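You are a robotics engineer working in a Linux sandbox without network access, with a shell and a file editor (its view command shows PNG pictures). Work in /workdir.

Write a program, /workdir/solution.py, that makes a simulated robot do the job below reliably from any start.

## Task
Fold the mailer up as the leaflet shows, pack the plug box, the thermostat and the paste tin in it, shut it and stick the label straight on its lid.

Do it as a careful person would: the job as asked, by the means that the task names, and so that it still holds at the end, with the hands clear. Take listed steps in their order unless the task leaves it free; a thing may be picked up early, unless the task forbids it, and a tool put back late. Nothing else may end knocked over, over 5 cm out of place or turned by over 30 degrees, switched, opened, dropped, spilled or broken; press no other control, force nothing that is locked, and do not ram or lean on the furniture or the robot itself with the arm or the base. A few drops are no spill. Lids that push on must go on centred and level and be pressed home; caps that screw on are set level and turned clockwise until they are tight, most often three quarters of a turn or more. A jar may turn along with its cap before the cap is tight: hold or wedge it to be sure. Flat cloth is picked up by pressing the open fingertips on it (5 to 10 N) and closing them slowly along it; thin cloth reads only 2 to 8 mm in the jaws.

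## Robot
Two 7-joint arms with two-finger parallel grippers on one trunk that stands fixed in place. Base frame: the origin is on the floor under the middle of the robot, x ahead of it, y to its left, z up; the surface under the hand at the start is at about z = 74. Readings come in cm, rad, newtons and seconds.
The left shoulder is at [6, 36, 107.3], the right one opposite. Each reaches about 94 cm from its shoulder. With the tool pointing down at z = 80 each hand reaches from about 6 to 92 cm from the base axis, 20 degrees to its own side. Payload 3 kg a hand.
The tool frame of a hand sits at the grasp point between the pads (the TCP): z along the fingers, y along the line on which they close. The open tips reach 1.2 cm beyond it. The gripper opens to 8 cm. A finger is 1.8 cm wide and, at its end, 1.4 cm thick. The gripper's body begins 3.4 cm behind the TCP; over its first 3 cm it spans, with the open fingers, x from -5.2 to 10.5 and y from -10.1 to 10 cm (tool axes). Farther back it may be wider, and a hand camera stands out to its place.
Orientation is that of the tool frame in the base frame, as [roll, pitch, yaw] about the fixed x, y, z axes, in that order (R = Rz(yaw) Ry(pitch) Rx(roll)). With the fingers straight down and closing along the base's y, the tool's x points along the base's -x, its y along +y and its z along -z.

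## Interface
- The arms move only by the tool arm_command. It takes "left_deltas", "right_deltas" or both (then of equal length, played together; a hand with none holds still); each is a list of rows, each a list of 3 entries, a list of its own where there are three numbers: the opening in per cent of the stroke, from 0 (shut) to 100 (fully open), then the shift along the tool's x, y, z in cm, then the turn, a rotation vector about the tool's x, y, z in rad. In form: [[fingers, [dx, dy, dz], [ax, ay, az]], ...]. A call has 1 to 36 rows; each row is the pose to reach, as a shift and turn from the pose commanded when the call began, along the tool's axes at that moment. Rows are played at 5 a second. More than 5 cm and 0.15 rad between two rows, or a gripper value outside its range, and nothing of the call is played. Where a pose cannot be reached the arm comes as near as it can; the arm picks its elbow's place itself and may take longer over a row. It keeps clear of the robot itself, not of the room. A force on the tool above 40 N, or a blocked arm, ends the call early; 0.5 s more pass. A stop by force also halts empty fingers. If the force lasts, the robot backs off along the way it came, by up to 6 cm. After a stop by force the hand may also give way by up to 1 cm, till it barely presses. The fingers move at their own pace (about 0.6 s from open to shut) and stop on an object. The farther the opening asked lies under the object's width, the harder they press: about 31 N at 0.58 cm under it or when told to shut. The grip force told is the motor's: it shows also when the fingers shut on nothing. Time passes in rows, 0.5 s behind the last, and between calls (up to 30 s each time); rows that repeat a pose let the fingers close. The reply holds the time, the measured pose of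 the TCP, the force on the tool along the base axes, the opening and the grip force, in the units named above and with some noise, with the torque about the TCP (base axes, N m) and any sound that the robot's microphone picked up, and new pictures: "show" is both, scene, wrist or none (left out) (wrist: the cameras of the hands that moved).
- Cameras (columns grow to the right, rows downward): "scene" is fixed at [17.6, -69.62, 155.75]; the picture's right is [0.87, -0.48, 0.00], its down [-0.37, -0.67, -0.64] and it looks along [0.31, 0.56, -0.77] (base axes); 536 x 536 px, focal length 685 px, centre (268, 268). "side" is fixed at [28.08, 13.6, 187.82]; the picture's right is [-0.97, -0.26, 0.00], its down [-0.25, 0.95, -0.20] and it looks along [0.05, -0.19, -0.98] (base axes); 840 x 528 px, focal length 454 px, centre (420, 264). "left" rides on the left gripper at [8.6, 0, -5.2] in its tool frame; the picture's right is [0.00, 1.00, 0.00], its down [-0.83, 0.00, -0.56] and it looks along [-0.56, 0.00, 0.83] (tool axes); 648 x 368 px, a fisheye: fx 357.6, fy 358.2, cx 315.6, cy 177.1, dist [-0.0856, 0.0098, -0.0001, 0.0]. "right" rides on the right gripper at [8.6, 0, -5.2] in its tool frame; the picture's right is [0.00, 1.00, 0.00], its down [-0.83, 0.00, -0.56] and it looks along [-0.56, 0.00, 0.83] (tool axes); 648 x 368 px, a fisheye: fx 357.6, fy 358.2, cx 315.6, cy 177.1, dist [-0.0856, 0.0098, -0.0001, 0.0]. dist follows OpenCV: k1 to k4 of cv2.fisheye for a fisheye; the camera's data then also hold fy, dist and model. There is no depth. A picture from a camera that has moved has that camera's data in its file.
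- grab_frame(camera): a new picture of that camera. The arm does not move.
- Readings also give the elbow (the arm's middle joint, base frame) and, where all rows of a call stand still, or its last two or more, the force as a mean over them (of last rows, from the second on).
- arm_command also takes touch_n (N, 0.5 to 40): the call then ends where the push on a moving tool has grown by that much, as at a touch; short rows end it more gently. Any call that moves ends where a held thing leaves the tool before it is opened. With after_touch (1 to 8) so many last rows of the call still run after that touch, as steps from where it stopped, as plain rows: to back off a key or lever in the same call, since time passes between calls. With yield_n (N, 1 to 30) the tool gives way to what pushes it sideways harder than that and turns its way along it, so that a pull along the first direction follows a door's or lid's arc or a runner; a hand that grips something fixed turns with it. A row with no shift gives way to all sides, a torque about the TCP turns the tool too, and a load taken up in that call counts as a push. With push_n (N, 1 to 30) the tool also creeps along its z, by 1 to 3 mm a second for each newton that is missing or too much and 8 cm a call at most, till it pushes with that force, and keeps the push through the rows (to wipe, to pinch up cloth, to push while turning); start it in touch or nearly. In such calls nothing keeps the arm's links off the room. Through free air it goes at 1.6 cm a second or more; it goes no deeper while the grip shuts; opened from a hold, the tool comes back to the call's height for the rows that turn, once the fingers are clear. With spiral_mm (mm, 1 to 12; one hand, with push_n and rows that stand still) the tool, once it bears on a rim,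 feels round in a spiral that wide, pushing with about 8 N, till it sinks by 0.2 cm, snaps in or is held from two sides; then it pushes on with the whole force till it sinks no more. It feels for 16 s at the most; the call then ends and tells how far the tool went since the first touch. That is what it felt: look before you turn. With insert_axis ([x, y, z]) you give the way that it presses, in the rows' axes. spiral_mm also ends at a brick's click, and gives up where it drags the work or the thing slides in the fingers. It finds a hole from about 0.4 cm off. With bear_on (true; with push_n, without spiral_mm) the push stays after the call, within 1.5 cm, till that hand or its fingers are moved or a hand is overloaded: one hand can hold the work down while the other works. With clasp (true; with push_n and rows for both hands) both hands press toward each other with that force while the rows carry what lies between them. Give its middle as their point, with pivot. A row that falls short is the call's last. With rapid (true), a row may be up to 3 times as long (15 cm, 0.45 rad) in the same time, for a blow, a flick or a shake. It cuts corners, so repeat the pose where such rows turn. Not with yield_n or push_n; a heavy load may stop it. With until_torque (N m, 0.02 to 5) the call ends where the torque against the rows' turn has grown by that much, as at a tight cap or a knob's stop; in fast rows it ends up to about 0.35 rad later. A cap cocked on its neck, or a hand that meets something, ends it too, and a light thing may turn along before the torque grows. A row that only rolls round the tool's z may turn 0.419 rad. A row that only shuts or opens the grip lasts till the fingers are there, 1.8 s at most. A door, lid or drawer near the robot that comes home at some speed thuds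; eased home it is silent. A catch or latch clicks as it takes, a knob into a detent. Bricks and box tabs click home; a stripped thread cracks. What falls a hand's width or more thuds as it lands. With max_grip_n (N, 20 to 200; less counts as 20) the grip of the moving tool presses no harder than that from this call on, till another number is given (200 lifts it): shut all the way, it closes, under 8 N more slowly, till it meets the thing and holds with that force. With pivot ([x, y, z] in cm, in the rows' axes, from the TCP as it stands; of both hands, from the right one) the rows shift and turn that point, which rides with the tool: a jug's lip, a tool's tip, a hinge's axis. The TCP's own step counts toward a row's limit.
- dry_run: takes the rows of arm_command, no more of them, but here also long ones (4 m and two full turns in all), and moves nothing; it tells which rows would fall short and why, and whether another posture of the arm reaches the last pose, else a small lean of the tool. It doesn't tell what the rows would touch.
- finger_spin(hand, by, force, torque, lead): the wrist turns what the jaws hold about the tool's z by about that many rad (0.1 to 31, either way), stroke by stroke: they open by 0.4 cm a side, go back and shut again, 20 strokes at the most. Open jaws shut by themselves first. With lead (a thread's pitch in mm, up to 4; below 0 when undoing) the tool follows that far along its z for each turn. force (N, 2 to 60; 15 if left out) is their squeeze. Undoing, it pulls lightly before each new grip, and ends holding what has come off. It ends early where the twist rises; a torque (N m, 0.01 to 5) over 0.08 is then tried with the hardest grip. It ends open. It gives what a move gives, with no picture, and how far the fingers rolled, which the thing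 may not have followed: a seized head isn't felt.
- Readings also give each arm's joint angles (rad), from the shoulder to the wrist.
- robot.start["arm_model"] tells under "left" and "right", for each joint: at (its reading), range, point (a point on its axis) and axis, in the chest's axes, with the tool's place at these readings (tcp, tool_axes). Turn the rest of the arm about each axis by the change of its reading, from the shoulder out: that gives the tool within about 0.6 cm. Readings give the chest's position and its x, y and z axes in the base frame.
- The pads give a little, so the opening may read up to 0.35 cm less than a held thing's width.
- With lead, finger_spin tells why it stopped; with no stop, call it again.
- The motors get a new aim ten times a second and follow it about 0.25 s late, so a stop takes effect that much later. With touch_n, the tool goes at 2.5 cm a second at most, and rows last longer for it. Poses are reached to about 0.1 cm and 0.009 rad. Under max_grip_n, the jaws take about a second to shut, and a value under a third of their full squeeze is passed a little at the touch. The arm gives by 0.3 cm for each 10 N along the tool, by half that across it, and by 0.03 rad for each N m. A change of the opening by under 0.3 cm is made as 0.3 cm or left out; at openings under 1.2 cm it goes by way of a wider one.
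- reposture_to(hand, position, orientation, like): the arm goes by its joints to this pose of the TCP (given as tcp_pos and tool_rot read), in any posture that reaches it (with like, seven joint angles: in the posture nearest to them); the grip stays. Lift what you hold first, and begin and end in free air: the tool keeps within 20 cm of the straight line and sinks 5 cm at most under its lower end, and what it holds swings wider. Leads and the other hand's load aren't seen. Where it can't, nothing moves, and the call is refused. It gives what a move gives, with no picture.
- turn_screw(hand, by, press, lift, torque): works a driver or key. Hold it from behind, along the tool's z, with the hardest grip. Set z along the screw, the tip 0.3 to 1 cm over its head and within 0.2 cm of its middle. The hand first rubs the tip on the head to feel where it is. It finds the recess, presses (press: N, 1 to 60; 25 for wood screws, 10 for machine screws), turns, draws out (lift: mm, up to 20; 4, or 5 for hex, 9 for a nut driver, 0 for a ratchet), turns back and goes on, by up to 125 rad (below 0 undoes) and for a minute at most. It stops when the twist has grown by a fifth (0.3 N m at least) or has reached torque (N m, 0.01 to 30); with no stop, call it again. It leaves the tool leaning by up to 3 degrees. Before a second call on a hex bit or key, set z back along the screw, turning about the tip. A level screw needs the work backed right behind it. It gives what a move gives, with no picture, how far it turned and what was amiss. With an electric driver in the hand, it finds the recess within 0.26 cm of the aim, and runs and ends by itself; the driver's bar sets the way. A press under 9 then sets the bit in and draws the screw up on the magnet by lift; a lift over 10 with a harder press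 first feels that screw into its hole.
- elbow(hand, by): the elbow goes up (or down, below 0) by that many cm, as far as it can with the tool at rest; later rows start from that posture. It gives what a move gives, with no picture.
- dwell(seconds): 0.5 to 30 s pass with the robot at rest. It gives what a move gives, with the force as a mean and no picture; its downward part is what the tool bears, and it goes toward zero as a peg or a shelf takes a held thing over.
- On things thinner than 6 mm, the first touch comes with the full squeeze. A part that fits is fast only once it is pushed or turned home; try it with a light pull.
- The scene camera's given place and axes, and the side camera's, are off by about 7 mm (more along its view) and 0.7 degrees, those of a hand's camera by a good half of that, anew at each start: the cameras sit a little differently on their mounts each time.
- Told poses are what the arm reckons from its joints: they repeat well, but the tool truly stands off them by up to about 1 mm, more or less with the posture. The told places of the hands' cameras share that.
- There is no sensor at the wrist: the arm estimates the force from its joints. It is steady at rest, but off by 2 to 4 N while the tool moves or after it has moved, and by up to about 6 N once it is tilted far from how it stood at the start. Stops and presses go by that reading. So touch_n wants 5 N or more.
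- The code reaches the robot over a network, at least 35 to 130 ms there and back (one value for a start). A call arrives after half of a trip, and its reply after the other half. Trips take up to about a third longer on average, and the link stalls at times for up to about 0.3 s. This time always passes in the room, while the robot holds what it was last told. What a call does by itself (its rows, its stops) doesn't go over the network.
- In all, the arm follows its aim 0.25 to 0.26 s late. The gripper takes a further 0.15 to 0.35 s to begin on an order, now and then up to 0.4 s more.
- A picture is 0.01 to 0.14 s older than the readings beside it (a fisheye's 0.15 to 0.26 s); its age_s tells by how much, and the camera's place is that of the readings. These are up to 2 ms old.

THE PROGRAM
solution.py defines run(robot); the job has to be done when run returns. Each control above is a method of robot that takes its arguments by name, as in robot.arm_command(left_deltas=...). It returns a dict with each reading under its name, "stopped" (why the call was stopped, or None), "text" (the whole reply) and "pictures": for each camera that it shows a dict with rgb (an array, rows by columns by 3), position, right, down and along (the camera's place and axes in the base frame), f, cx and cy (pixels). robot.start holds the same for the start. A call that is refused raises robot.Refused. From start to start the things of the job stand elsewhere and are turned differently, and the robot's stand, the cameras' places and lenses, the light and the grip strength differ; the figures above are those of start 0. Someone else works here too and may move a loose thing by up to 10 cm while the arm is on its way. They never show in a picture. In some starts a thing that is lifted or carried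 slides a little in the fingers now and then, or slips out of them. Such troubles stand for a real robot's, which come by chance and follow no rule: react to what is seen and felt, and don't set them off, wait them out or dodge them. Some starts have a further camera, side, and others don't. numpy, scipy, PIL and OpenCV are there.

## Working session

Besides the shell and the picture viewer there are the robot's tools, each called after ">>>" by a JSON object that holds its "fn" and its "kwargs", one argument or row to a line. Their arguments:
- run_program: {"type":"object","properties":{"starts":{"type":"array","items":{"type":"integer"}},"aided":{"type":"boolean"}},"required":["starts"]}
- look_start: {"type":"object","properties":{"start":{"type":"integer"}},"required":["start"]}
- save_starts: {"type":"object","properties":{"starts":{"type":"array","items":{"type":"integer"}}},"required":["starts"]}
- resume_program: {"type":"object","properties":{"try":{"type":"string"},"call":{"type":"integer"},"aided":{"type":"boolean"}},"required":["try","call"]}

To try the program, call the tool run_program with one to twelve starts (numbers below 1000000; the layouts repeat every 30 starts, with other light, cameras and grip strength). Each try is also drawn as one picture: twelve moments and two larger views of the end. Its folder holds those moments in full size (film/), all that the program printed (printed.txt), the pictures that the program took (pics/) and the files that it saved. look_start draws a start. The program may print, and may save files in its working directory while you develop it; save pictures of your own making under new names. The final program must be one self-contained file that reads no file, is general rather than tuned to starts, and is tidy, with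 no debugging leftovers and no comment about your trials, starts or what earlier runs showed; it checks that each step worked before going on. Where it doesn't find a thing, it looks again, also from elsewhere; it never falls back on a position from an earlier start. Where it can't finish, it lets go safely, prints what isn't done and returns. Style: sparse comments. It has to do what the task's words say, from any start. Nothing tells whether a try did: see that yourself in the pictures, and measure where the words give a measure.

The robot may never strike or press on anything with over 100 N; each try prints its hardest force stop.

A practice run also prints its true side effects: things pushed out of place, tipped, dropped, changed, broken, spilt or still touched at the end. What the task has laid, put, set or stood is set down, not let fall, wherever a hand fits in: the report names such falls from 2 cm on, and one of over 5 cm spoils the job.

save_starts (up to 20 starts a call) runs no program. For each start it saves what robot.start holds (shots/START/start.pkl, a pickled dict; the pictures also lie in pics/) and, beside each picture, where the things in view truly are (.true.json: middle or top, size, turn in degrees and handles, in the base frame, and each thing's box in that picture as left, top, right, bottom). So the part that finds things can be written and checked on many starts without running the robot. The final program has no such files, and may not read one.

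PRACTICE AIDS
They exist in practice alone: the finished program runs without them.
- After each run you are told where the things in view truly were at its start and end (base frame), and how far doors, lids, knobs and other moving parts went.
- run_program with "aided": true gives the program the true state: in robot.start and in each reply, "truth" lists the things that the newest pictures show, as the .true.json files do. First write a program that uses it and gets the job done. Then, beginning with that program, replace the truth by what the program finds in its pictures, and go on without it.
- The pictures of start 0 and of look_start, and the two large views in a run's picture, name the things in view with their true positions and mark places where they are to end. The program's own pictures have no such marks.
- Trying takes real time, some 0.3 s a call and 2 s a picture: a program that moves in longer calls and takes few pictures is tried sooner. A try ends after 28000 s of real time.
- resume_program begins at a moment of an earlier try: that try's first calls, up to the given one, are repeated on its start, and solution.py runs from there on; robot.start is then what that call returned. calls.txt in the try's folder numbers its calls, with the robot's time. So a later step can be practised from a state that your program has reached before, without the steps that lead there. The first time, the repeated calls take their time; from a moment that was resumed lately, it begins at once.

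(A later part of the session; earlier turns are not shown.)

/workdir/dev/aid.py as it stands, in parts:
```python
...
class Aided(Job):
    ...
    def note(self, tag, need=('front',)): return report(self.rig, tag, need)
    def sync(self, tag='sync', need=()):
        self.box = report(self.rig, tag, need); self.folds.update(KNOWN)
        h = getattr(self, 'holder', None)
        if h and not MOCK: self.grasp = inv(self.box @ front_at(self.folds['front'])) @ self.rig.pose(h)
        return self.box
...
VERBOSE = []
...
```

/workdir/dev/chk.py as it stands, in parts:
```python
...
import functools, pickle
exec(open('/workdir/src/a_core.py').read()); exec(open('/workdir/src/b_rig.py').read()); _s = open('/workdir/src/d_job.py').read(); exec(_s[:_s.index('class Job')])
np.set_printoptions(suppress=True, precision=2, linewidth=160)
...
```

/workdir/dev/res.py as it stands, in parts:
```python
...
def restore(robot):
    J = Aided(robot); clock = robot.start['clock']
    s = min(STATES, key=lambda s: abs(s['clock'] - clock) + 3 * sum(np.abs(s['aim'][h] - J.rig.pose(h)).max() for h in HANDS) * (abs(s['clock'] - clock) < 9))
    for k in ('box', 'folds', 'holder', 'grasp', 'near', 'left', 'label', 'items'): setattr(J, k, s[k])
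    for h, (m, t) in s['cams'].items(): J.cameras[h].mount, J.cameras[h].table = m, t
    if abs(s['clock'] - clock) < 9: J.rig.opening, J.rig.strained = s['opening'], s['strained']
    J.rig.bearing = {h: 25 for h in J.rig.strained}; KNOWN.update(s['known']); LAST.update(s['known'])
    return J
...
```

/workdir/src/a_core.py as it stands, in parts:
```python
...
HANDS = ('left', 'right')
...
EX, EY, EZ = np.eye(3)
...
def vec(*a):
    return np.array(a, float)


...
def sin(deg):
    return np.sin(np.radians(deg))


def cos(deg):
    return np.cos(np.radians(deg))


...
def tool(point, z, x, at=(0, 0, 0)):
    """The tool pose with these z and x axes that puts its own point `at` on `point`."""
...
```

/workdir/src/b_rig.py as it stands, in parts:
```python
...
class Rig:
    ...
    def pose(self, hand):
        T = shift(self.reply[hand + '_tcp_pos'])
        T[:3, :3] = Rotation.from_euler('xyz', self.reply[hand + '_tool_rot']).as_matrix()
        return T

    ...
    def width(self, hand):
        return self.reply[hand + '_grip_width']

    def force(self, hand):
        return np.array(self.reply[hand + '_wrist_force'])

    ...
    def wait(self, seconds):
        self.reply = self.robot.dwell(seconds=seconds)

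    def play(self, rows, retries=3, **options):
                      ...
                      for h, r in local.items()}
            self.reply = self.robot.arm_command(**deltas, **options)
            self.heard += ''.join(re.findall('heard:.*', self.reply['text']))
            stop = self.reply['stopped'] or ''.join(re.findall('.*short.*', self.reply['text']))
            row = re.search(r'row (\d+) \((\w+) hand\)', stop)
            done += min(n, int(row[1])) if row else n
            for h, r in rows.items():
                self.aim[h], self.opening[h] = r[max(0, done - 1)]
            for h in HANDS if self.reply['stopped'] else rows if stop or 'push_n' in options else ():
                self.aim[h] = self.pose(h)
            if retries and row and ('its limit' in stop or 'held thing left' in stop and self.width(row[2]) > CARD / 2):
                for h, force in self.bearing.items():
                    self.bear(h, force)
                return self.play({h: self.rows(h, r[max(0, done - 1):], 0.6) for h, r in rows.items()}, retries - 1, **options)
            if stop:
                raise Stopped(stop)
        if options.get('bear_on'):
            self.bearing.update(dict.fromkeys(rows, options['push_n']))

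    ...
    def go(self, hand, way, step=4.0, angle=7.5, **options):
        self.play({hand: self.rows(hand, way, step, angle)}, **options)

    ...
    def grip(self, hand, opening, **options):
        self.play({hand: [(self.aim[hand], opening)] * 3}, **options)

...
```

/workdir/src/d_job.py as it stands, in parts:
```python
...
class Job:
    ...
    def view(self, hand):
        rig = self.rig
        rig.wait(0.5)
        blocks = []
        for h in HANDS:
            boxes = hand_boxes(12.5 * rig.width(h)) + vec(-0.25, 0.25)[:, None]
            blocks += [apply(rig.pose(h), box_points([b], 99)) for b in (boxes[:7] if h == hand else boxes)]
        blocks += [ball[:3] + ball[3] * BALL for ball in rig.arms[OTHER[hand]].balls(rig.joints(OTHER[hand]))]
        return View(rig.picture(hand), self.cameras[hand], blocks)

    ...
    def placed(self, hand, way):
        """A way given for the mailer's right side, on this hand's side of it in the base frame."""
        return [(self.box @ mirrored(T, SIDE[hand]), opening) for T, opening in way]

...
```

>>> {"fn": "resume_program", "kwargs": {
  "try": "099_start29",
  "call": 275,
  "aided": true
}}

```text
start 29: the program ran to its end; ended at 526 s after 9 calls; force stops 0; side effects: order box front is still touched; order box right side is still touched; order box right inner is still touched; order box left back ear is still touched; picture: runs/100_start29/film.png
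truly, at the start (base frame, cm): mailer middle [50.0, 12.4, 74.1], turned -78.0 degrees; plug box middle [49.0, 54.1, 74.9], turned -129.0 degrees; mailer inside top [50.4, 12.5, 74.3], turned -78.0 degrees; thermostat middle [64.3, 46.3, 76.2], turned 93.0 degrees; paste tin middle [65.4, 38.0, 75.2], turned 115.0 degrees; label middle [69.4, -13.7, 81.5], turned -125.0 degrees; mailer right wall top middle [53.5, -3.4, 74.1], turned to 0.0 degrees (shut 90.0, open 0.0); mailer right front ear middle [43.4, -1.1, 74.1], turned to -0.0 degrees (shut 90.0, open 0.0); mailer right outer wall middle [52.7, 0.1, 74.1], turned to 0.0 degrees (shut 90.0, open 0.0); mailer right inner wall middle [54.2, -6.9, 74.1], turned to 0.0 degrees (shut 90.0, open 0.0); mailer right back ear middle [61.6, 2.9, 74.1], turned to 0.0 degrees (shut 90.0, open 0.0); mailer front wall middle [40.8, 10.4, 74.1], turned to 0.0 degrees (shut 90.0, open 0.0); mailer left inner wall middle [45.8, 31.6, 74.1], turned to 0.0 degrees (shut 90.0, open 0.0); mailer back wall middle [59.2, 14.4, 74.1], turned to -0.0 degrees (shut 90.0, open 0.0); label feeder middle [71.5, -15.2, 77.7], turned -125.0 degrees; mailer left wall top middle [46.5, 28.2, 74.1], turned to 0.0 degrees (shut 90.0, open 0.0)
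truly, at the end (base frame, cm): mailer middle [52.7, 22.3, 74.1], turned -92.0 degrees; plug box middle [49.1, 70.0, 74.9], turned 180.0 degrees; mailer inside top [53.1, 22.3, 74.3], turned -92.0 degrees; thermostat middle [59.1, 68.0, 76.2], turned 94.0 degrees; paste tin middle [65.3, 70.1, 75.2], turned 146.0 degrees; label middle [69.4, -13.7, 81.5], turned -125.0 degrees; mailer right inner wall middle [52.5, 14.4, 77.6], turned to 84.2 degrees (shut 90.0, open 0.0); mailer right outer wall middle [52.4, 12.9, 77.4], turned to 90.0 degrees (shut 90.0, open 0.0); mailer right front ear middle [48.9, 13.4, 77.4], turned to 89.6 degrees (shut 90.0, open 0.0); mailer right wall top middle [52.4, 13.3, 80.7], turned to 82.1 degrees (shut 90.0, open 0.0); mailer left front ear middle [49.5, 31.7, 77.4], turned to 82.6 degrees (shut 90.0, open 0.0); mailer right back ear middle [55.8, 13.1, 77.3], turned to 89.6 degrees (shut 90.0, open 0.0); mailer front wall middle [46.4, 22.5, 77.4], turned to 87.5 degrees (shut 90.0, open 0.0); mailer left outer wall middle [53.1, 34.7, 75.2], turned to 18.6 degrees (shut 90.0, open 0.0); mailer left back ear middle [56.5, 31.6, 77.3], turned to 79.7 degrees (shut 90.0, open 0.0); mailer left wall top middle [53.2, 38.1, 76.3], turned to 1.0 degrees (shut 90.0, open 0.0)
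truly, parts that move: mailer right wall top turns from 90 (shut) to 0 (open) degrees: 0 at the start, 0 to 98 on the way, 82.1 at the end; mailer right front ear turns from 90 (shut) to 0 (open) degrees: -0 at the start, -0 to 89.6 on the way, 89.6 at the end; mailer right outer wall turns from 90 (shut) to 0 (open) degrees: 0 at the start, 0 to 90 on the way, 90 at the end; mailer right inner wall turns from 90 (shut) to 0 (open) degrees: 0 at the start, 0 to 84.2 on the way, 84.2 at the end; mailer right back ear turns from 90 (shut) to 0 (open) degrees: 0 at the start, 0 to 89.6 on the way, 89.6 at the end; mailer front wall turns from 90 (shut) to 0 (open) degrees: 0 at the start, 0 to 87.8 on the way, 87.5 at the end; mailer left inner wall turns from 90 (shut) to 0 (open) degrees: 0 at the start, 0 to 1.1 on the way, 1.1 at the end; mailer back wall turns from 90 (shut) to 0 (open) degrees: -0 at the start, -0 to 89.2 on the way, 89.2 at the end
sync: box [52.7 22.4] -91.7 z-0.05 t0 |LO=19 RFE=90 RO=89 RT=98 RI=63 | l [-7.26 -5.49  3.14] F[ 2 -3 25] w2.45 | r [ 8.55 -0.98  4.07] F[-8  0  1] w2.40
low: box [52.7 22.3] -91.7 z-0.05 t0 |RO=89 RT=98 RI=63 | l [-7.35 -5.49  3.14] F[ 2 -3 25] w2.45 | r [ 8.49 -1.01  4.06] F[-8  0 10] w2.41
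    ['right_grasp_force: 3.8', "right joints allow a turn about the tool's z of: [1.222, -5.061]"] [ 8.8 -1.   3.5]
shut: box [52.7 22.3] -91.7 z-0.05 t0 |RO=89 RT=92 RI=71 | l [-7.3  -5.47  3.14] F[ 3 -2 25] w2.45 | r [ 8.53 -1.02  4.07] F[-9 -3  8] w2.04
    ['right_grasp_force: 20.8', "right joints allow a turn about the tool's z of: [1.222, -5.061]"] [ 8.8 -1.   3.5]
low: box [52.7 22.3] -91.7 z-0.05 t0 |RO=89 RT=88 RI=74 | l [-7.3  -5.47  3.14] F[ 2 -2 23] w2.45 | r [ 8.48 -1.    4.07] F[-2  0  0] w2.30
    ['right_grasp_force: 0.9', "right joints allow a turn about the tool's z of: [1.222, -5.061]"] [ 8.8 -1.   3.5]
shut: box [52.7 22.3] -91.7 z-0.05 t0 |RO=90 RT=82 RI=84 | l [-7.31 -5.46  3.14] F[ 2 -2 24] w2.45 | r [ 8.6  -1.02  4.14] F[ 1 -2  2] w1.80
    ['right_grasp_force: 21.1', "right joints allow a turn about the tool's z of: [1.222, -5.061]"] [ 8.8 -1.   3.5]
```

```bash
cd /workdir; python - <<'E'
p='src/b_rig.py'; s=open(p).read()
s=s.replace("""            for h in HANDS if self.reply['stopped'] else rows if stop or 'push_n' in options else ():
                self.aim[h] = self.pose(h)
""","""            for h in HANDS:
                eased = np.linalg.norm((self.aim[h] - self.pose(h))[:3, 3]) > 0.3 + 0.04 * np.linalg.norm(self.force(h))
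                if self.reply['stopped'] or h in rows and (stop or eased or 'push_n' in options):
                    self.aim[h] = self.pose(h)
""")
open(p,'w').write(s)
E
cat > dev/r1.py <<'E'

def run(robot):
    J = restore(robot); VERBOSE.append(1); rig = J.rig; hand = 'right'; N = [hand + ' outer', hand + ' top', hand + ' inner']; QUIET.append('left')
    rig.opening = {'left': 30, 'right': 28}; rig.strained = {'left'}; J.sync('sync', N)
    def astride(x, z, opening, lean=0): return J.placed(hand, [(tool(vec(x, -1, z), vec(-sin(lean), 0, -cos(lean)), -EY), opening)])
    def say(t): J.note(t + ' g%.0f' % rig.reply['right_grasp_force'], N)
    rig.go(hand, astride(8.7, 3.95, 28), step=0.2)
    rig.grip(hand, 0, max_grip_n=200); say('shut')
    rig.wait(1); say('wait')
    for lean in (6, -3, 6, -3, 6, 0):
        rig.go(hand, astride(8.8, 3.95, 0, lean), angle=1.5); say('lean %d' % lean)
        if rig.width(hand) < 1.1: break
    rig.go(hand, astride(8.95, 3.9, 20) * 3); say('open')
    rig.go(hand, astride(8.95, 2.7, 20) * 3, step=0.06); say('pressed')
    rig.go(hand, astride(8.95, 9, 35), step=1); say('up')
    rig.grip(hand, 0); say('empty')
E
./rs r1
```

```text
(no output)
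```

>>> {"fn": "resume_program", "kwargs": {
  "try": "099_start29",
  "call": 275,
  "aided": true
}}

```text
start 29: the program ran to its end; ended at 537 s after 18 calls; force stops 0; side effects: order box front is still touched; order box left back ear is still touched; picture: runs/101_start29/film.png
truly, at the start (base frame, cm): mailer middle [50.0, 12.4, 74.1], turned -78.0 degrees; plug box middle [49.0, 54.1, 74.9], turned -129.0 degrees; mailer inside top [50.4, 12.5, 74.3], turned -78.0 degrees; thermostat middle [64.3, 46.3, 76.2], turned 93.0 degrees; paste tin middle [65.4, 38.0, 75.2], turned 115.0 degrees; label middle [69.4, -13.7, 81.5], turned -125.0 degrees; mailer right wall top middle [53.5, -3.4, 74.1], turned to 0.0 degrees (shut 90.0, open 0.0); mailer right front ear middle [43.4, -1.1, 74.1], turned to -0.0 degrees (shut 90.0, open 0.0); mailer right outer wall middle [52.7, 0.1, 74.1], turned to 0.0 degrees (shut 90.0, open 0.0); mailer right inner wall middle [54.2, -6.9, 74.1], turned to 0.0 degrees (shut 90.0, open 0.0); mailer right back ear middle [61.6, 2.9, 74.1], turned to 0.0 degrees (shut 90.0, open 0.0); mailer front wall middle [40.8, 10.4, 74.1], turned to 0.0 degrees (shut 90.0, open 0.0); mailer left inner wall middle [45.8, 31.6, 74.1], turned to 0.0 degrees (shut 90.0, open 0.0); mailer back wall middle [59.2, 14.4, 74.1], turned to -0.0 degrees (shut 90.0, open 0.0); label feeder middle [71.5, -15.2, 77.7], turned -125.0 degrees; mailer left wall top middle [46.5, 28.2, 74.1], turned to 0.0 degrees (shut 90.0, open 0.0)
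truly, at the end (base frame, cm): mailer middle [52.7, 22.3, 74.1], turned -92.0 degrees; plug box middle [49.1, 70.0, 74.9], turned 180.0 degrees; mailer inside top [53.1, 22.3, 74.3], turned -92.0 degrees; thermostat middle [59.1, 68.0, 76.2], turned 94.0 degrees; paste tin middle [65.3, 70.1, 75.2], turned 146.0 degrees; label middle [69.4, -13.7, 81.5], turned -125.0 degrees; mailer right wall top middle [52.5, 13.3, 80.8], turned to 69.5 degrees (shut 90.0, open 0.0); mailer left front ear middle [49.5, 31.7, 77.4], turned to 82.6 degrees (shut 90.0, open 0.0); mailer right inner wall middle [52.5, 13.7, 77.7], turned to 109.1 degrees (shut 90.0, open 0.0); mailer right outer wall middle [52.5, 12.9, 77.4], turned to 89.9 degrees (shut 90.0, open 0.0); mailer right front ear middle [48.9, 13.4, 77.4], turned to 89.6 degrees (shut 90.0, open 0.0); mailer front wall middle [46.4, 22.5, 77.4], turned to 87.4 degrees (shut 90.0, open 0.0); mailer left outer wall middle [53.1, 34.7, 75.2], turned to 18.0 degrees (shut 90.0, open 0.0); mailer right lid wing middle [58.8, 11.5, 86.7], turned to 0.2 degrees (shut 90.0, open 0.0); mailer left back ear middle [56.5, 31.7, 77.3], turned to 79.7 degrees (shut 90.0, open 0.0); mailer left wall top middle [53.2, 38.1, 76.3], turned to 1.0 degrees (shut 90.0, open 0.0)
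truly, parts that move: mailer right wall top turns from 90 (shut) to 0 (open) degrees: 0 at the start, 0 to 98 on the way, 69.5 at the end; mailer right front ear turns from 90 (shut) to 0 (open) degrees: -0 at the start, -0 to 90.1 on the way, 89.6 at the end; mailer right outer wall turns from 90 (shut) to 0 (open) degrees: 0 at the start, 0 to 90.4 on the way, 89.9 at the end; mailer right inner wall turns from 90 (shut) to 0 (open) degrees: 0 at the start, 0 to 110 on the way, 109.1 at the end; mailer right back ear turns from 90 (shut) to 0 (open) degrees: 0 at the start, 0 to 0 on the way, 0 at the end; mailer front wall turns from 90 (shut) to 0 (open) degrees: 0 at the start, 0 to 87.5 on the way, 87.4 at the end; mailer left inner wall turns from 90 (shut) to 0 (open) degrees: 0 at the start, 0 to 0 on the way, 0 at the end; mailer back wall turns from 90 (shut) to 0 (open) degrees: -0 at the start, -0 to 89.4 on the way, 89.4 at the end
sync: box [52.7 22.4] -91.7 z-0.05 t0 |LO=19 RFE=90 RO=89 RT=98 RI=63 | r [ 8.55 -1.    4.07] F[-8  0  1] w2.40
shut g21: box [52.7 22.2] -91.7 z-0.05 t0 |RO=89 RT=90 RI=75 | r [ 8.48 -1.    4.14] F[-7 -2  5] w1.96
wait g21: box [52.7 22.2] -91.7 z-0.05 t0 |RO=89 RT=88 RI=76 | r [ 8.49 -0.99  4.14] F[-7 -2  5] w1.94
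lean 6 g21: box [52.7 22.2] -91.7 z-0.05 t0 |RO=90 RT=70 RI=106 | r [ 8.9  -0.97  4.21] F[-2 -1  6] w1.16
lean -3 g22: box [52.7 22.3] -91.7 z-0.05 t0 |RO=90 RT=70 RI=110 | r [ 9.02 -0.94  4.16] F[ 2 -5  8] w0.95
open g0: box [52.7 22.3] -91.7 z-0.05 t0 |RO=90 RT=69 RI=109 | r [ 9.09 -0.93  3.83] F[-3 -1  0] w1.63
pressed g0: box [52.7 22.3] -91.7 z-0.05 t0 |RO=90 RT=69 RI=110 | r [ 8.99 -0.87  3.59] F[ 4 -4 21] w1.63
up g0: box [52.7 22.3] -91.7 z-0.05 t0 |RO=90 RT=70 RI=109 | r [ 9.02 -0.92  8.88] F[-2  0  0] w2.65
empty g16: box [52.7 22.3] -91.7 z-0.05 t0 |RO=90 RT=70 RI=109 | r [ 9.06 -0.97  8.9 ] F[-3 -1  0] w0.00
```

```bash
cd /workdir && wc -l src/*.py dev/*.py && cat mk rs all
```

```text
   314 src/a_core.py
   221 src/b_rig.py
   302 src/c_eye.py
   820 src/d_job.py
    91 dev/aid.py
    99 dev/base.py
    61 dev/chk.py
    19 dev/col.py
    20 dev/col2.py
    28 dev/e1.py
    32 dev/e2.py
    23 dev/e3.py
    29 dev/e4.py
    41 dev/e5.py
    33 dev/e6.py
    32 dev/e7.py
    35 dev/e8.py
    41 dev/e9.py
    41 dev/f1.py
    27 dev/f2.py
    25 dev/f3.py
    22 dev/f4.py
    17 dev/f5.py
    23 dev/g1.py
    12 dev/g2.py
     4 dev/g3.py
    13 dev/g4.py
    18 dev/g5.py
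    21 dev/g6.py
    12 dev/gap.py
    26 dev/geo.py
    10 dev/h1.py
     6 dev/h10.py
    11 dev/h2.py
    11 dev/h3.py
    10 dev/h4.py
     8 dev/h5.py
    10 dev/h6.py
    17 dev/h7.py
    13 dev/h8.py
    10 dev/h9.py
    25 dev/l1.py
    46 dev/l2.py
    44 dev/l3.py
     8 dev/lab.py
    24 dev/layouts.py
    21 dev/m1.py
   115 dev/mock.py
    16 dev/outl.py
    10 dev/p1.py
    22 dev/p2.py
     7 dev/p3.py
     9 dev/q1.py
    16 dev/r1.py
    22 dev/res.py
    12 dev/s1.py
    10 dev/s2.py
    18 dev/s3.py
     5 dev/s4.py
    10 dev/sheet.py
    64 dev/srch.py
   105 dev/state.py
    23 dev/sw.py
     5 dev/t1.py
    14 dev/t2.py
    16 dev/t3.py
    17 dev/v1.py
    19 dev/vis.py
  3311 total
#!/bin/bash
# mk part [mock args]: builds solution.py from src + dev/aid.py + dev/part.py
cd /workdir; p=$1; shift; cat src/[a-y]_*.py dev/aid.py dev/$p.py > solution.py; [ $# -gt 0 ] && python dev/mock.py "$@" | grep -i mock; true
#!/bin/bash
# rs PART RUN:K ... : solution.py for resuming
cd /workdir; p=$1; shift; [ $# -gt 0 ] && python dev/res.py "$@"; cat src/[a-y]_*.py dev/aid.py dev/state.py dev/$p.py > solution.py; python -c "import solution"
#!/bin/bash
# all PART [starts]: mock on many layouts
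cd /workdir; ./mk $1; shift; L=${@:-$(seq 0 29)}
echo $L | tr ' ' '\n' | xargs -P2 -I{} sh -c 'OMP_NUM_THREADS=1 python dev/mock.py {} > /tmp/m{}.txt 2>&1'; for n in $L; do grep -E '^mock|Error|File' /tmp/m$n.txt | cut -c6-${W:-400}; done
```

```bash
cd /workdir && cat src/a_core.py
```

```text
"""Folds a roll-end mailer, packs it, shuts it and labels it. Lengths in cm, fold angles in degrees."""
import re
from itertools import product

import cv2
import numpy as np
from scipy.spatial import cKDTree
from scipy.spatial.transform import Rotation

TABLE = 74.0
TIP, HEEL = 1.22, -0.55
HANDS = ('left', 'right')
OTHER = {'left': 'right', 'right': 'left'}
SIDE = {'left': -1, 'right': 1}
EX, EY, EZ = np.eye(3)


class Failed(Exception):
    pass


# ---------------------------------------------------------------- geometry

def vec(*a):
    return np.array(a, float)


def unit(v):
    return np.asarray(v, float) / np.linalg.norm(v)


def sin(deg):
    return np.sin(np.radians(deg))


def cos(deg):
    return np.cos(np.radians(deg))


def wrap(deg, period=360):
    return (deg + period / 2) % period - period / 2


def span(a, b, step):
    return np.linspace(a, b, max(1, int(np.ceil(abs(b - a) / step))) + 1)


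def rotvec(T):
    return cv2.Rodrigues(T[:3, :3].copy())[0].ravel()


def shift(*p):
    T = np.eye(4)
    T[:3, 3] = np.hstack(p)
    return T


def turn(axis, deg, about=(0, 0, 0)):
    T = np.eye(4)
    T[:3, :3] = cv2.Rodrigues(unit(axis) * np.radians(deg))[0]
    T[:3, 3] = about - T[:3, :3] @ about
    return T


def inv(T):
    out = np.eye(4)
    out[:3, :3] = T[:3, :3].T
    out[:3, 3] = -T[:3, :3].T @ T[:3, 3]
    return out


def apply(T, points):
    return np.asarray(points, float) @ T[:3, :3].T + T[:3, 3]


def on_table(x, y, yaw):
    return shift(x, y, TABLE) @ turn(EZ, yaw)


def yaw_of(T):
    return np.degrees(np.arctan2(T[1, 0], T[0, 0]))


def tool(point, z, x, at=(0, 0, 0)):
    """The tool pose with these z and x axes that puts its own point `at` on `point`."""
    z = unit(z)
    x = unit(x - z * np.dot(x, z))
    T = np.eye(4)
    T[:3, :3] = np.column_stack([x, np.cross(z, x), z])
    T[:3, 3] = point - T[:3, :3] @ at
    return T


def between(A, B, step=4.0, angle=8.0):
    """Poses on the straight way from A (left out) to B."""
    r, d = rotvec(inv(A) @ B), B[:3, 3] - A[:3, 3]
    n = max(1, int(np.ceil(max(np.linalg.norm(d) / step, np.degrees(np.linalg.norm(r)) / angle) - 1e-6)))
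    out = []
    for k in range(1, n + 1):
        T = shift(d * k / n) @ A
        T[:3, :3] = A[:3, :3] @ cv2.Rodrigues(r * k / n)[0]
        out.append(T)
    return out


def dense(start, poses, step=4.0, angle=7.5):
    out = [start]
    for T in poses:
        out += between(out[-1], T, step, angle)
    return out[1:]


def mirrored(T, s):
    """A tool pose for the mailer's right side (s = 1) or its mirror image on the left (s = -1)."""
    return np.diag([s, 1, 1, 1.0]) @ T @ np.diag([1, s, 1, 1.0])


# ---------------------------------------------------------------- the mailer
# Its frame: origin on the table under the floor's middle, x along the walls with the ears, y toward the lid.

CARD = 0.3
HALF_X, HALF_Y, WALL, LID, TUCK = 9.33, 6.15, 6.5, 11.98, 5.87


def _panels():
    def both(half):
        return half + [(-x, y) for x, y in half[::-1]]

    ear = [(9, 6.5), (14.7, 6.7), (14.7, 10.9), (12.2, 12.25), (9, 12.4)]
    wing = [(8.22, 13), (9.7, 13.4), (11.2, 14.5), (12.6, 16.1), (13.8, 18.15), (13.8, 22.05), (8.22, 24.02)]
    table = {
        'floor': (None, (0, 0), EX, both([(HALF_X, -HALF_Y), (HALF_X, HALF_Y)])),
        'front': ('floor', (0, -HALF_Y), -EX, both([(9, -12.65), (9, -HALF_Y)])),
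        'back': ('floor', (0, HALF_Y), EX, both([(9, HALF_Y), (9, 12.65)])),
        'lid': ('back', (0, 12.65), EX, both([(8.22, 12.65), (8.22, 24.63)])),
        'tuck': ('lid', (0, 24.63), EX, both([(7.72, 24.63), (7.7, 28.7), (7.15, 29.95), (5.8, 30.6)])),
    }
    for side, s in SIDE.items():
        for name, parent, x, outline in (
                ('front ear', 'front', 9, [(x, -y) for x, y in ear]),
                ('back ear', 'back', 9, ear),
                ('wing', 'lid', 8.22, wing),
                ('outer', 'floor', HALF_X, [(HALF_X, -6.2), (15.83, -6.2), (15.83, 6.2), (HALF_X, 6.2)]),
                ('top', side + ' outer', 15.83, [(15.83, -5.9), (16.52, -5.8), (16.52, 5.8), (15.83, 5.9)]),
                ('inner', side + ' top', 16.52, [(16.52, -5.8), (22.95, -5.5), (22.95, 5.5), (16.52, 5.8)])):
            table[f'{side} {name}'] = (parent, (s * x, 0), -s * EY, [(s * x, y) for x, y in outline])
    return {name: (parent, vec(*hinge, CARD / 2), axis, np.array([(x, y, CARD / 2) for x, y in outline]))
            for name, (parent, hinge, axis, outline) in table.items()}


PANELS = _panels()


def panel_frames(folds):
    """For each panel the motion that takes it from the flat blank to its folded place."""
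    frames = {None: np.eye(4)}
    for name, (parent, hinge, axis, _) in PANELS.items():
        frames[name] = frames[parent] @ turn(axis, folds.get(name, 0), hinge)
    del frames[None]
    return frames


# ---------------------------------------------------------------- the arms

class Arm:
    """Kinematics of one arm, to tell beforehand which ways it can go."""

    def __init__(self, start, hand):
        model = start['arm_model'][hand]
        chest = shift(start['chest position'])
        chest[:3, :3] = np.array(start['chest axes']).T
        self.q0 = np.array(model['at'])
        self.low, self.high = np.array(model['range']).T
        points, axes = apply(chest, model['point']), np.array([chest[:3, :3] @ unit(a) for a in model['axis']])
        self.lines = np.stack([points, axes], -1)
        self.twists = np.array([(turn(a, 90, p) - turn(a, -90, p)) / 2 for p, a in zip(points, axes)])
        self.tool0 = chest @ shift(model['tcp'])
        self.tool0[:3, :3] = chest[:3, :3] @ np.array(model['tool_axes']).T
        self.side = SIDE[hand]

    def forward(self, q):
        """The tool's pose, and a point on each joint's axis and its direction."""
        angles = (q - self.q0)[:, None, None]
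        frames = np.eye(4) + np.sin(angles) * self.twists + (1 - np.cos(angles)) * (self.twists @ self.twists)
        for i in range(1, 7):
            frames[i] = frames[i - 1] @ frames[i]
        points, axes = (frames[:, :3, :3] @ self.lines).T
        return frames[6] @ self.tool0, points.T + frames[:, :3, 3], axes.T

    def jacobian(self, q):
        T, points, axes = self.forward(q)
        return T, np.vstack([np.cross(axes, T[:3, 3] - points).T / 30, axes.T])

    def solve(self, goal, q):
        """The joint angles that reach the goal with the least change from q, or None."""
        low, high = self.low + 0.05, self.high - 0.05
        for _ in range(20):
            T, J = self.jacobian(q)
            error = np.r_[(goal[:3, 3] - T[:3, 3]) / 30, rotvec(goal @ inv(T))]
            if np.abs(error).max() < 0.002:
                return q
            free = np.ones(7)
            for _ in range(2):
                step = (J * free).T @ np.linalg.solve(J * free @ J.T + 1e-3 * np.eye(6), error)
                free = free * ~((q + step < low) | (q + step > high))
            q = np.clip(q + step * min(1, 0.3 / (np.abs(step).max() + 1e-9)), low, high)
        return None

    def swivel(self, q):
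        """How far the elbow is swung outward from its highest place."""
        shoulder, _, _, elbow, wrist, _, _ = self.forward(q)[1]
        line = unit(wrist - shoulder)
        left = unit(np.cross(EZ, line))
        return np.degrees(np.arctan2(-self.side * left @ (elbow - shoulder), np.cross(line, left) @ (elbow - shoulder)))

    def swing(self, q, steps):
        """The postures through which the elbow swings by so many steps, either way, with the tool at rest; or None."""
        out, goal, ahead = [q], self.forward(q)[0], np.eye(7)[2] * steps
        for _ in range(abs(steps)):
            null = np.linalg.svd(self.jacobian(q)[1])[2][-1]
            ahead = 0.3 * null * np.sign(null @ ahead)
            q = self.solve(goal, q + ahead)
            if q is None or np.linalg.norm(q - out[-1] - ahead) > 0.1:
                return None
            out.append(q)
        return out[1:]

    def courses(self, q, T, parts):
        """Ways through parts (poses, swings that may follow them), each as all its postures and those of each swing."""
        if not parts:
            yield [], []
            return
        poses, choices = parts[0]
        passed = self.follow(dense(T, poses, 8, 15), q)
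        for steps in choices if passed else ():
            swung = self.swing(passed[-1], steps)
            if swung is not None:
                for postures, swings in self.courses((passed + swung)[-1], poses[-1], parts[1:]):
                    yield passed + swung + postures, [swung] + swings

    def follow(self, poses, q):
        """Joint angles along a dense way, or None."""
        out = []
        for T in poses:
            q = self.solve(T, q)
            if q is None:
                return None
            out.append(q)
        return out

    def balls(self, q):
        """Spheres (x, y, z, r) round the arm, from the elbow to the flange."""
        T, points, axes = self.forward(q)
        elbow, wrist, cover = points[3], points[4], axes[5] * self.side * np.sign(self.lines[5, 1, 1])
        ahead = unit(np.sign(axes[4] @ (wrist - elbow)) * axes[4])
        out = [(*elbow, 8.5), (*(elbow + points[1]) / 2, 8)]
        out += [(*(wrist - ahead * d), 6.2) for d in (0, 20, 26, 32, 38)]
        out += [(*(wrist - ahead * d + cover * c), 5) for d, c in ((0, 7.5), (7, 8), (14, 6.5), (20, 4))]
        out += [(*(T[:3, 3] - d * T[:3, 2]), 5) for d in (13, 17, 21, 25)]
        return np.array(out)


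def hand_boxes(opening):
    """Boxes (low corner, high corner) round the gripper in its tool frame; the fingers come first."""
    g = opening / 25
    fingers = [((-0.9, g, HEEL), (0.9, g + 1.45, TIP)), ((-1.05, g, -1.5), (1.05, g + 2.05, HEEL)),
               ((-1.05, g, -3.4), (1.05, g + 2.65, -1.5))]
    fingers += [((a[0], -b[1], a[2]), (b[0], -a[1], b[2])) for a, b in fingers]
    return np.array(fingers + [((-2, -10.2, -5), (2, 10.2, -3.4)), ((-3.1, -10.2, -10.4), (3.1, 10.2, -5)),
                               ((-5.2, -1.5, -9), (-2, 1.5, -5.3)), ((7, -1.4, -7.6), (10.5, 1.4, -4)),
                               ((3, -0.7, -9.6), (7.5, 0.7, -6.6))])


def box_points(boxes, gap):
    out = []
    for low, high in boxes:
        grid = np.stack(np.meshgrid(*[span(a, b, gap) for a, b in zip(low, high)]), -1).reshape(-1, 3)
        out.append(grid[((grid == low) | (grid == high)).any(1)])
    return np.vstack(out)


HAND_BOXES = np.array([*hand_boxes(100), ((-4.2, -4.2, -29), (4.2, 4.2, -10.4))])
HAND = box_points(HAND_BOXES, 2)


def box_distance(points, boxes):
    """Signed distance of each point from the nearest box."""
    d = np.maximum(boxes[:, 0].T[..., None] - points.T[:, None], points.T[:, None] - boxes[:, 1].T[..., None]).copy()
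    return (np.sqrt((np.maximum(d, 0) ** 2).sum(0)) + np.minimum(d.max(0), 0)).min(0)


def leaning(azimuth, lean, spin):
    """The tool's turn when it leans toward that azimuth; at spin 0 its camera is on top."""
    d = vec(cos(azimuth), sin(azimuth), 0)
    return tool(vec(0, 0, 0), -d * sin(lean) - EZ * cos(lean), -d * cos(lean) + EZ * sin(lean)) @ turn(EZ, spin)


def outer_face(name, gap=0.25):
    outline = PANELS[name][3][:, :2].astype(np.float32)
    grid = np.stack(np.meshgrid(*map(span, outline.min(0), outline.max(0), (gap, gap))), -1).reshape(-1, 2)
    return np.array([(x, y, 0) for x, y in grid if cv2.pointPolygonTest(outline, (float(x), float(y)), True) > -0.01])


FACES = {name: outer_face(name) for name in PANELS}


def against(R, name, point, folds):
    """The tool, turned by R, with its shut fingers just touching a panel's outer face, their tip over that point."""
    F = panel_frames(folds)[name]
    face, fingers = apply(F, FACES[name]), hand_boxes(0)[:6]
    T = shift(apply(F, (*point, -7))) @ R @ shift(0, 0, -TIP)
    for _ in range(16):
        T = shift(F[:3, 2] * box_distance(apply(inv(T), face), fingers).min()) @ T
    return T
```

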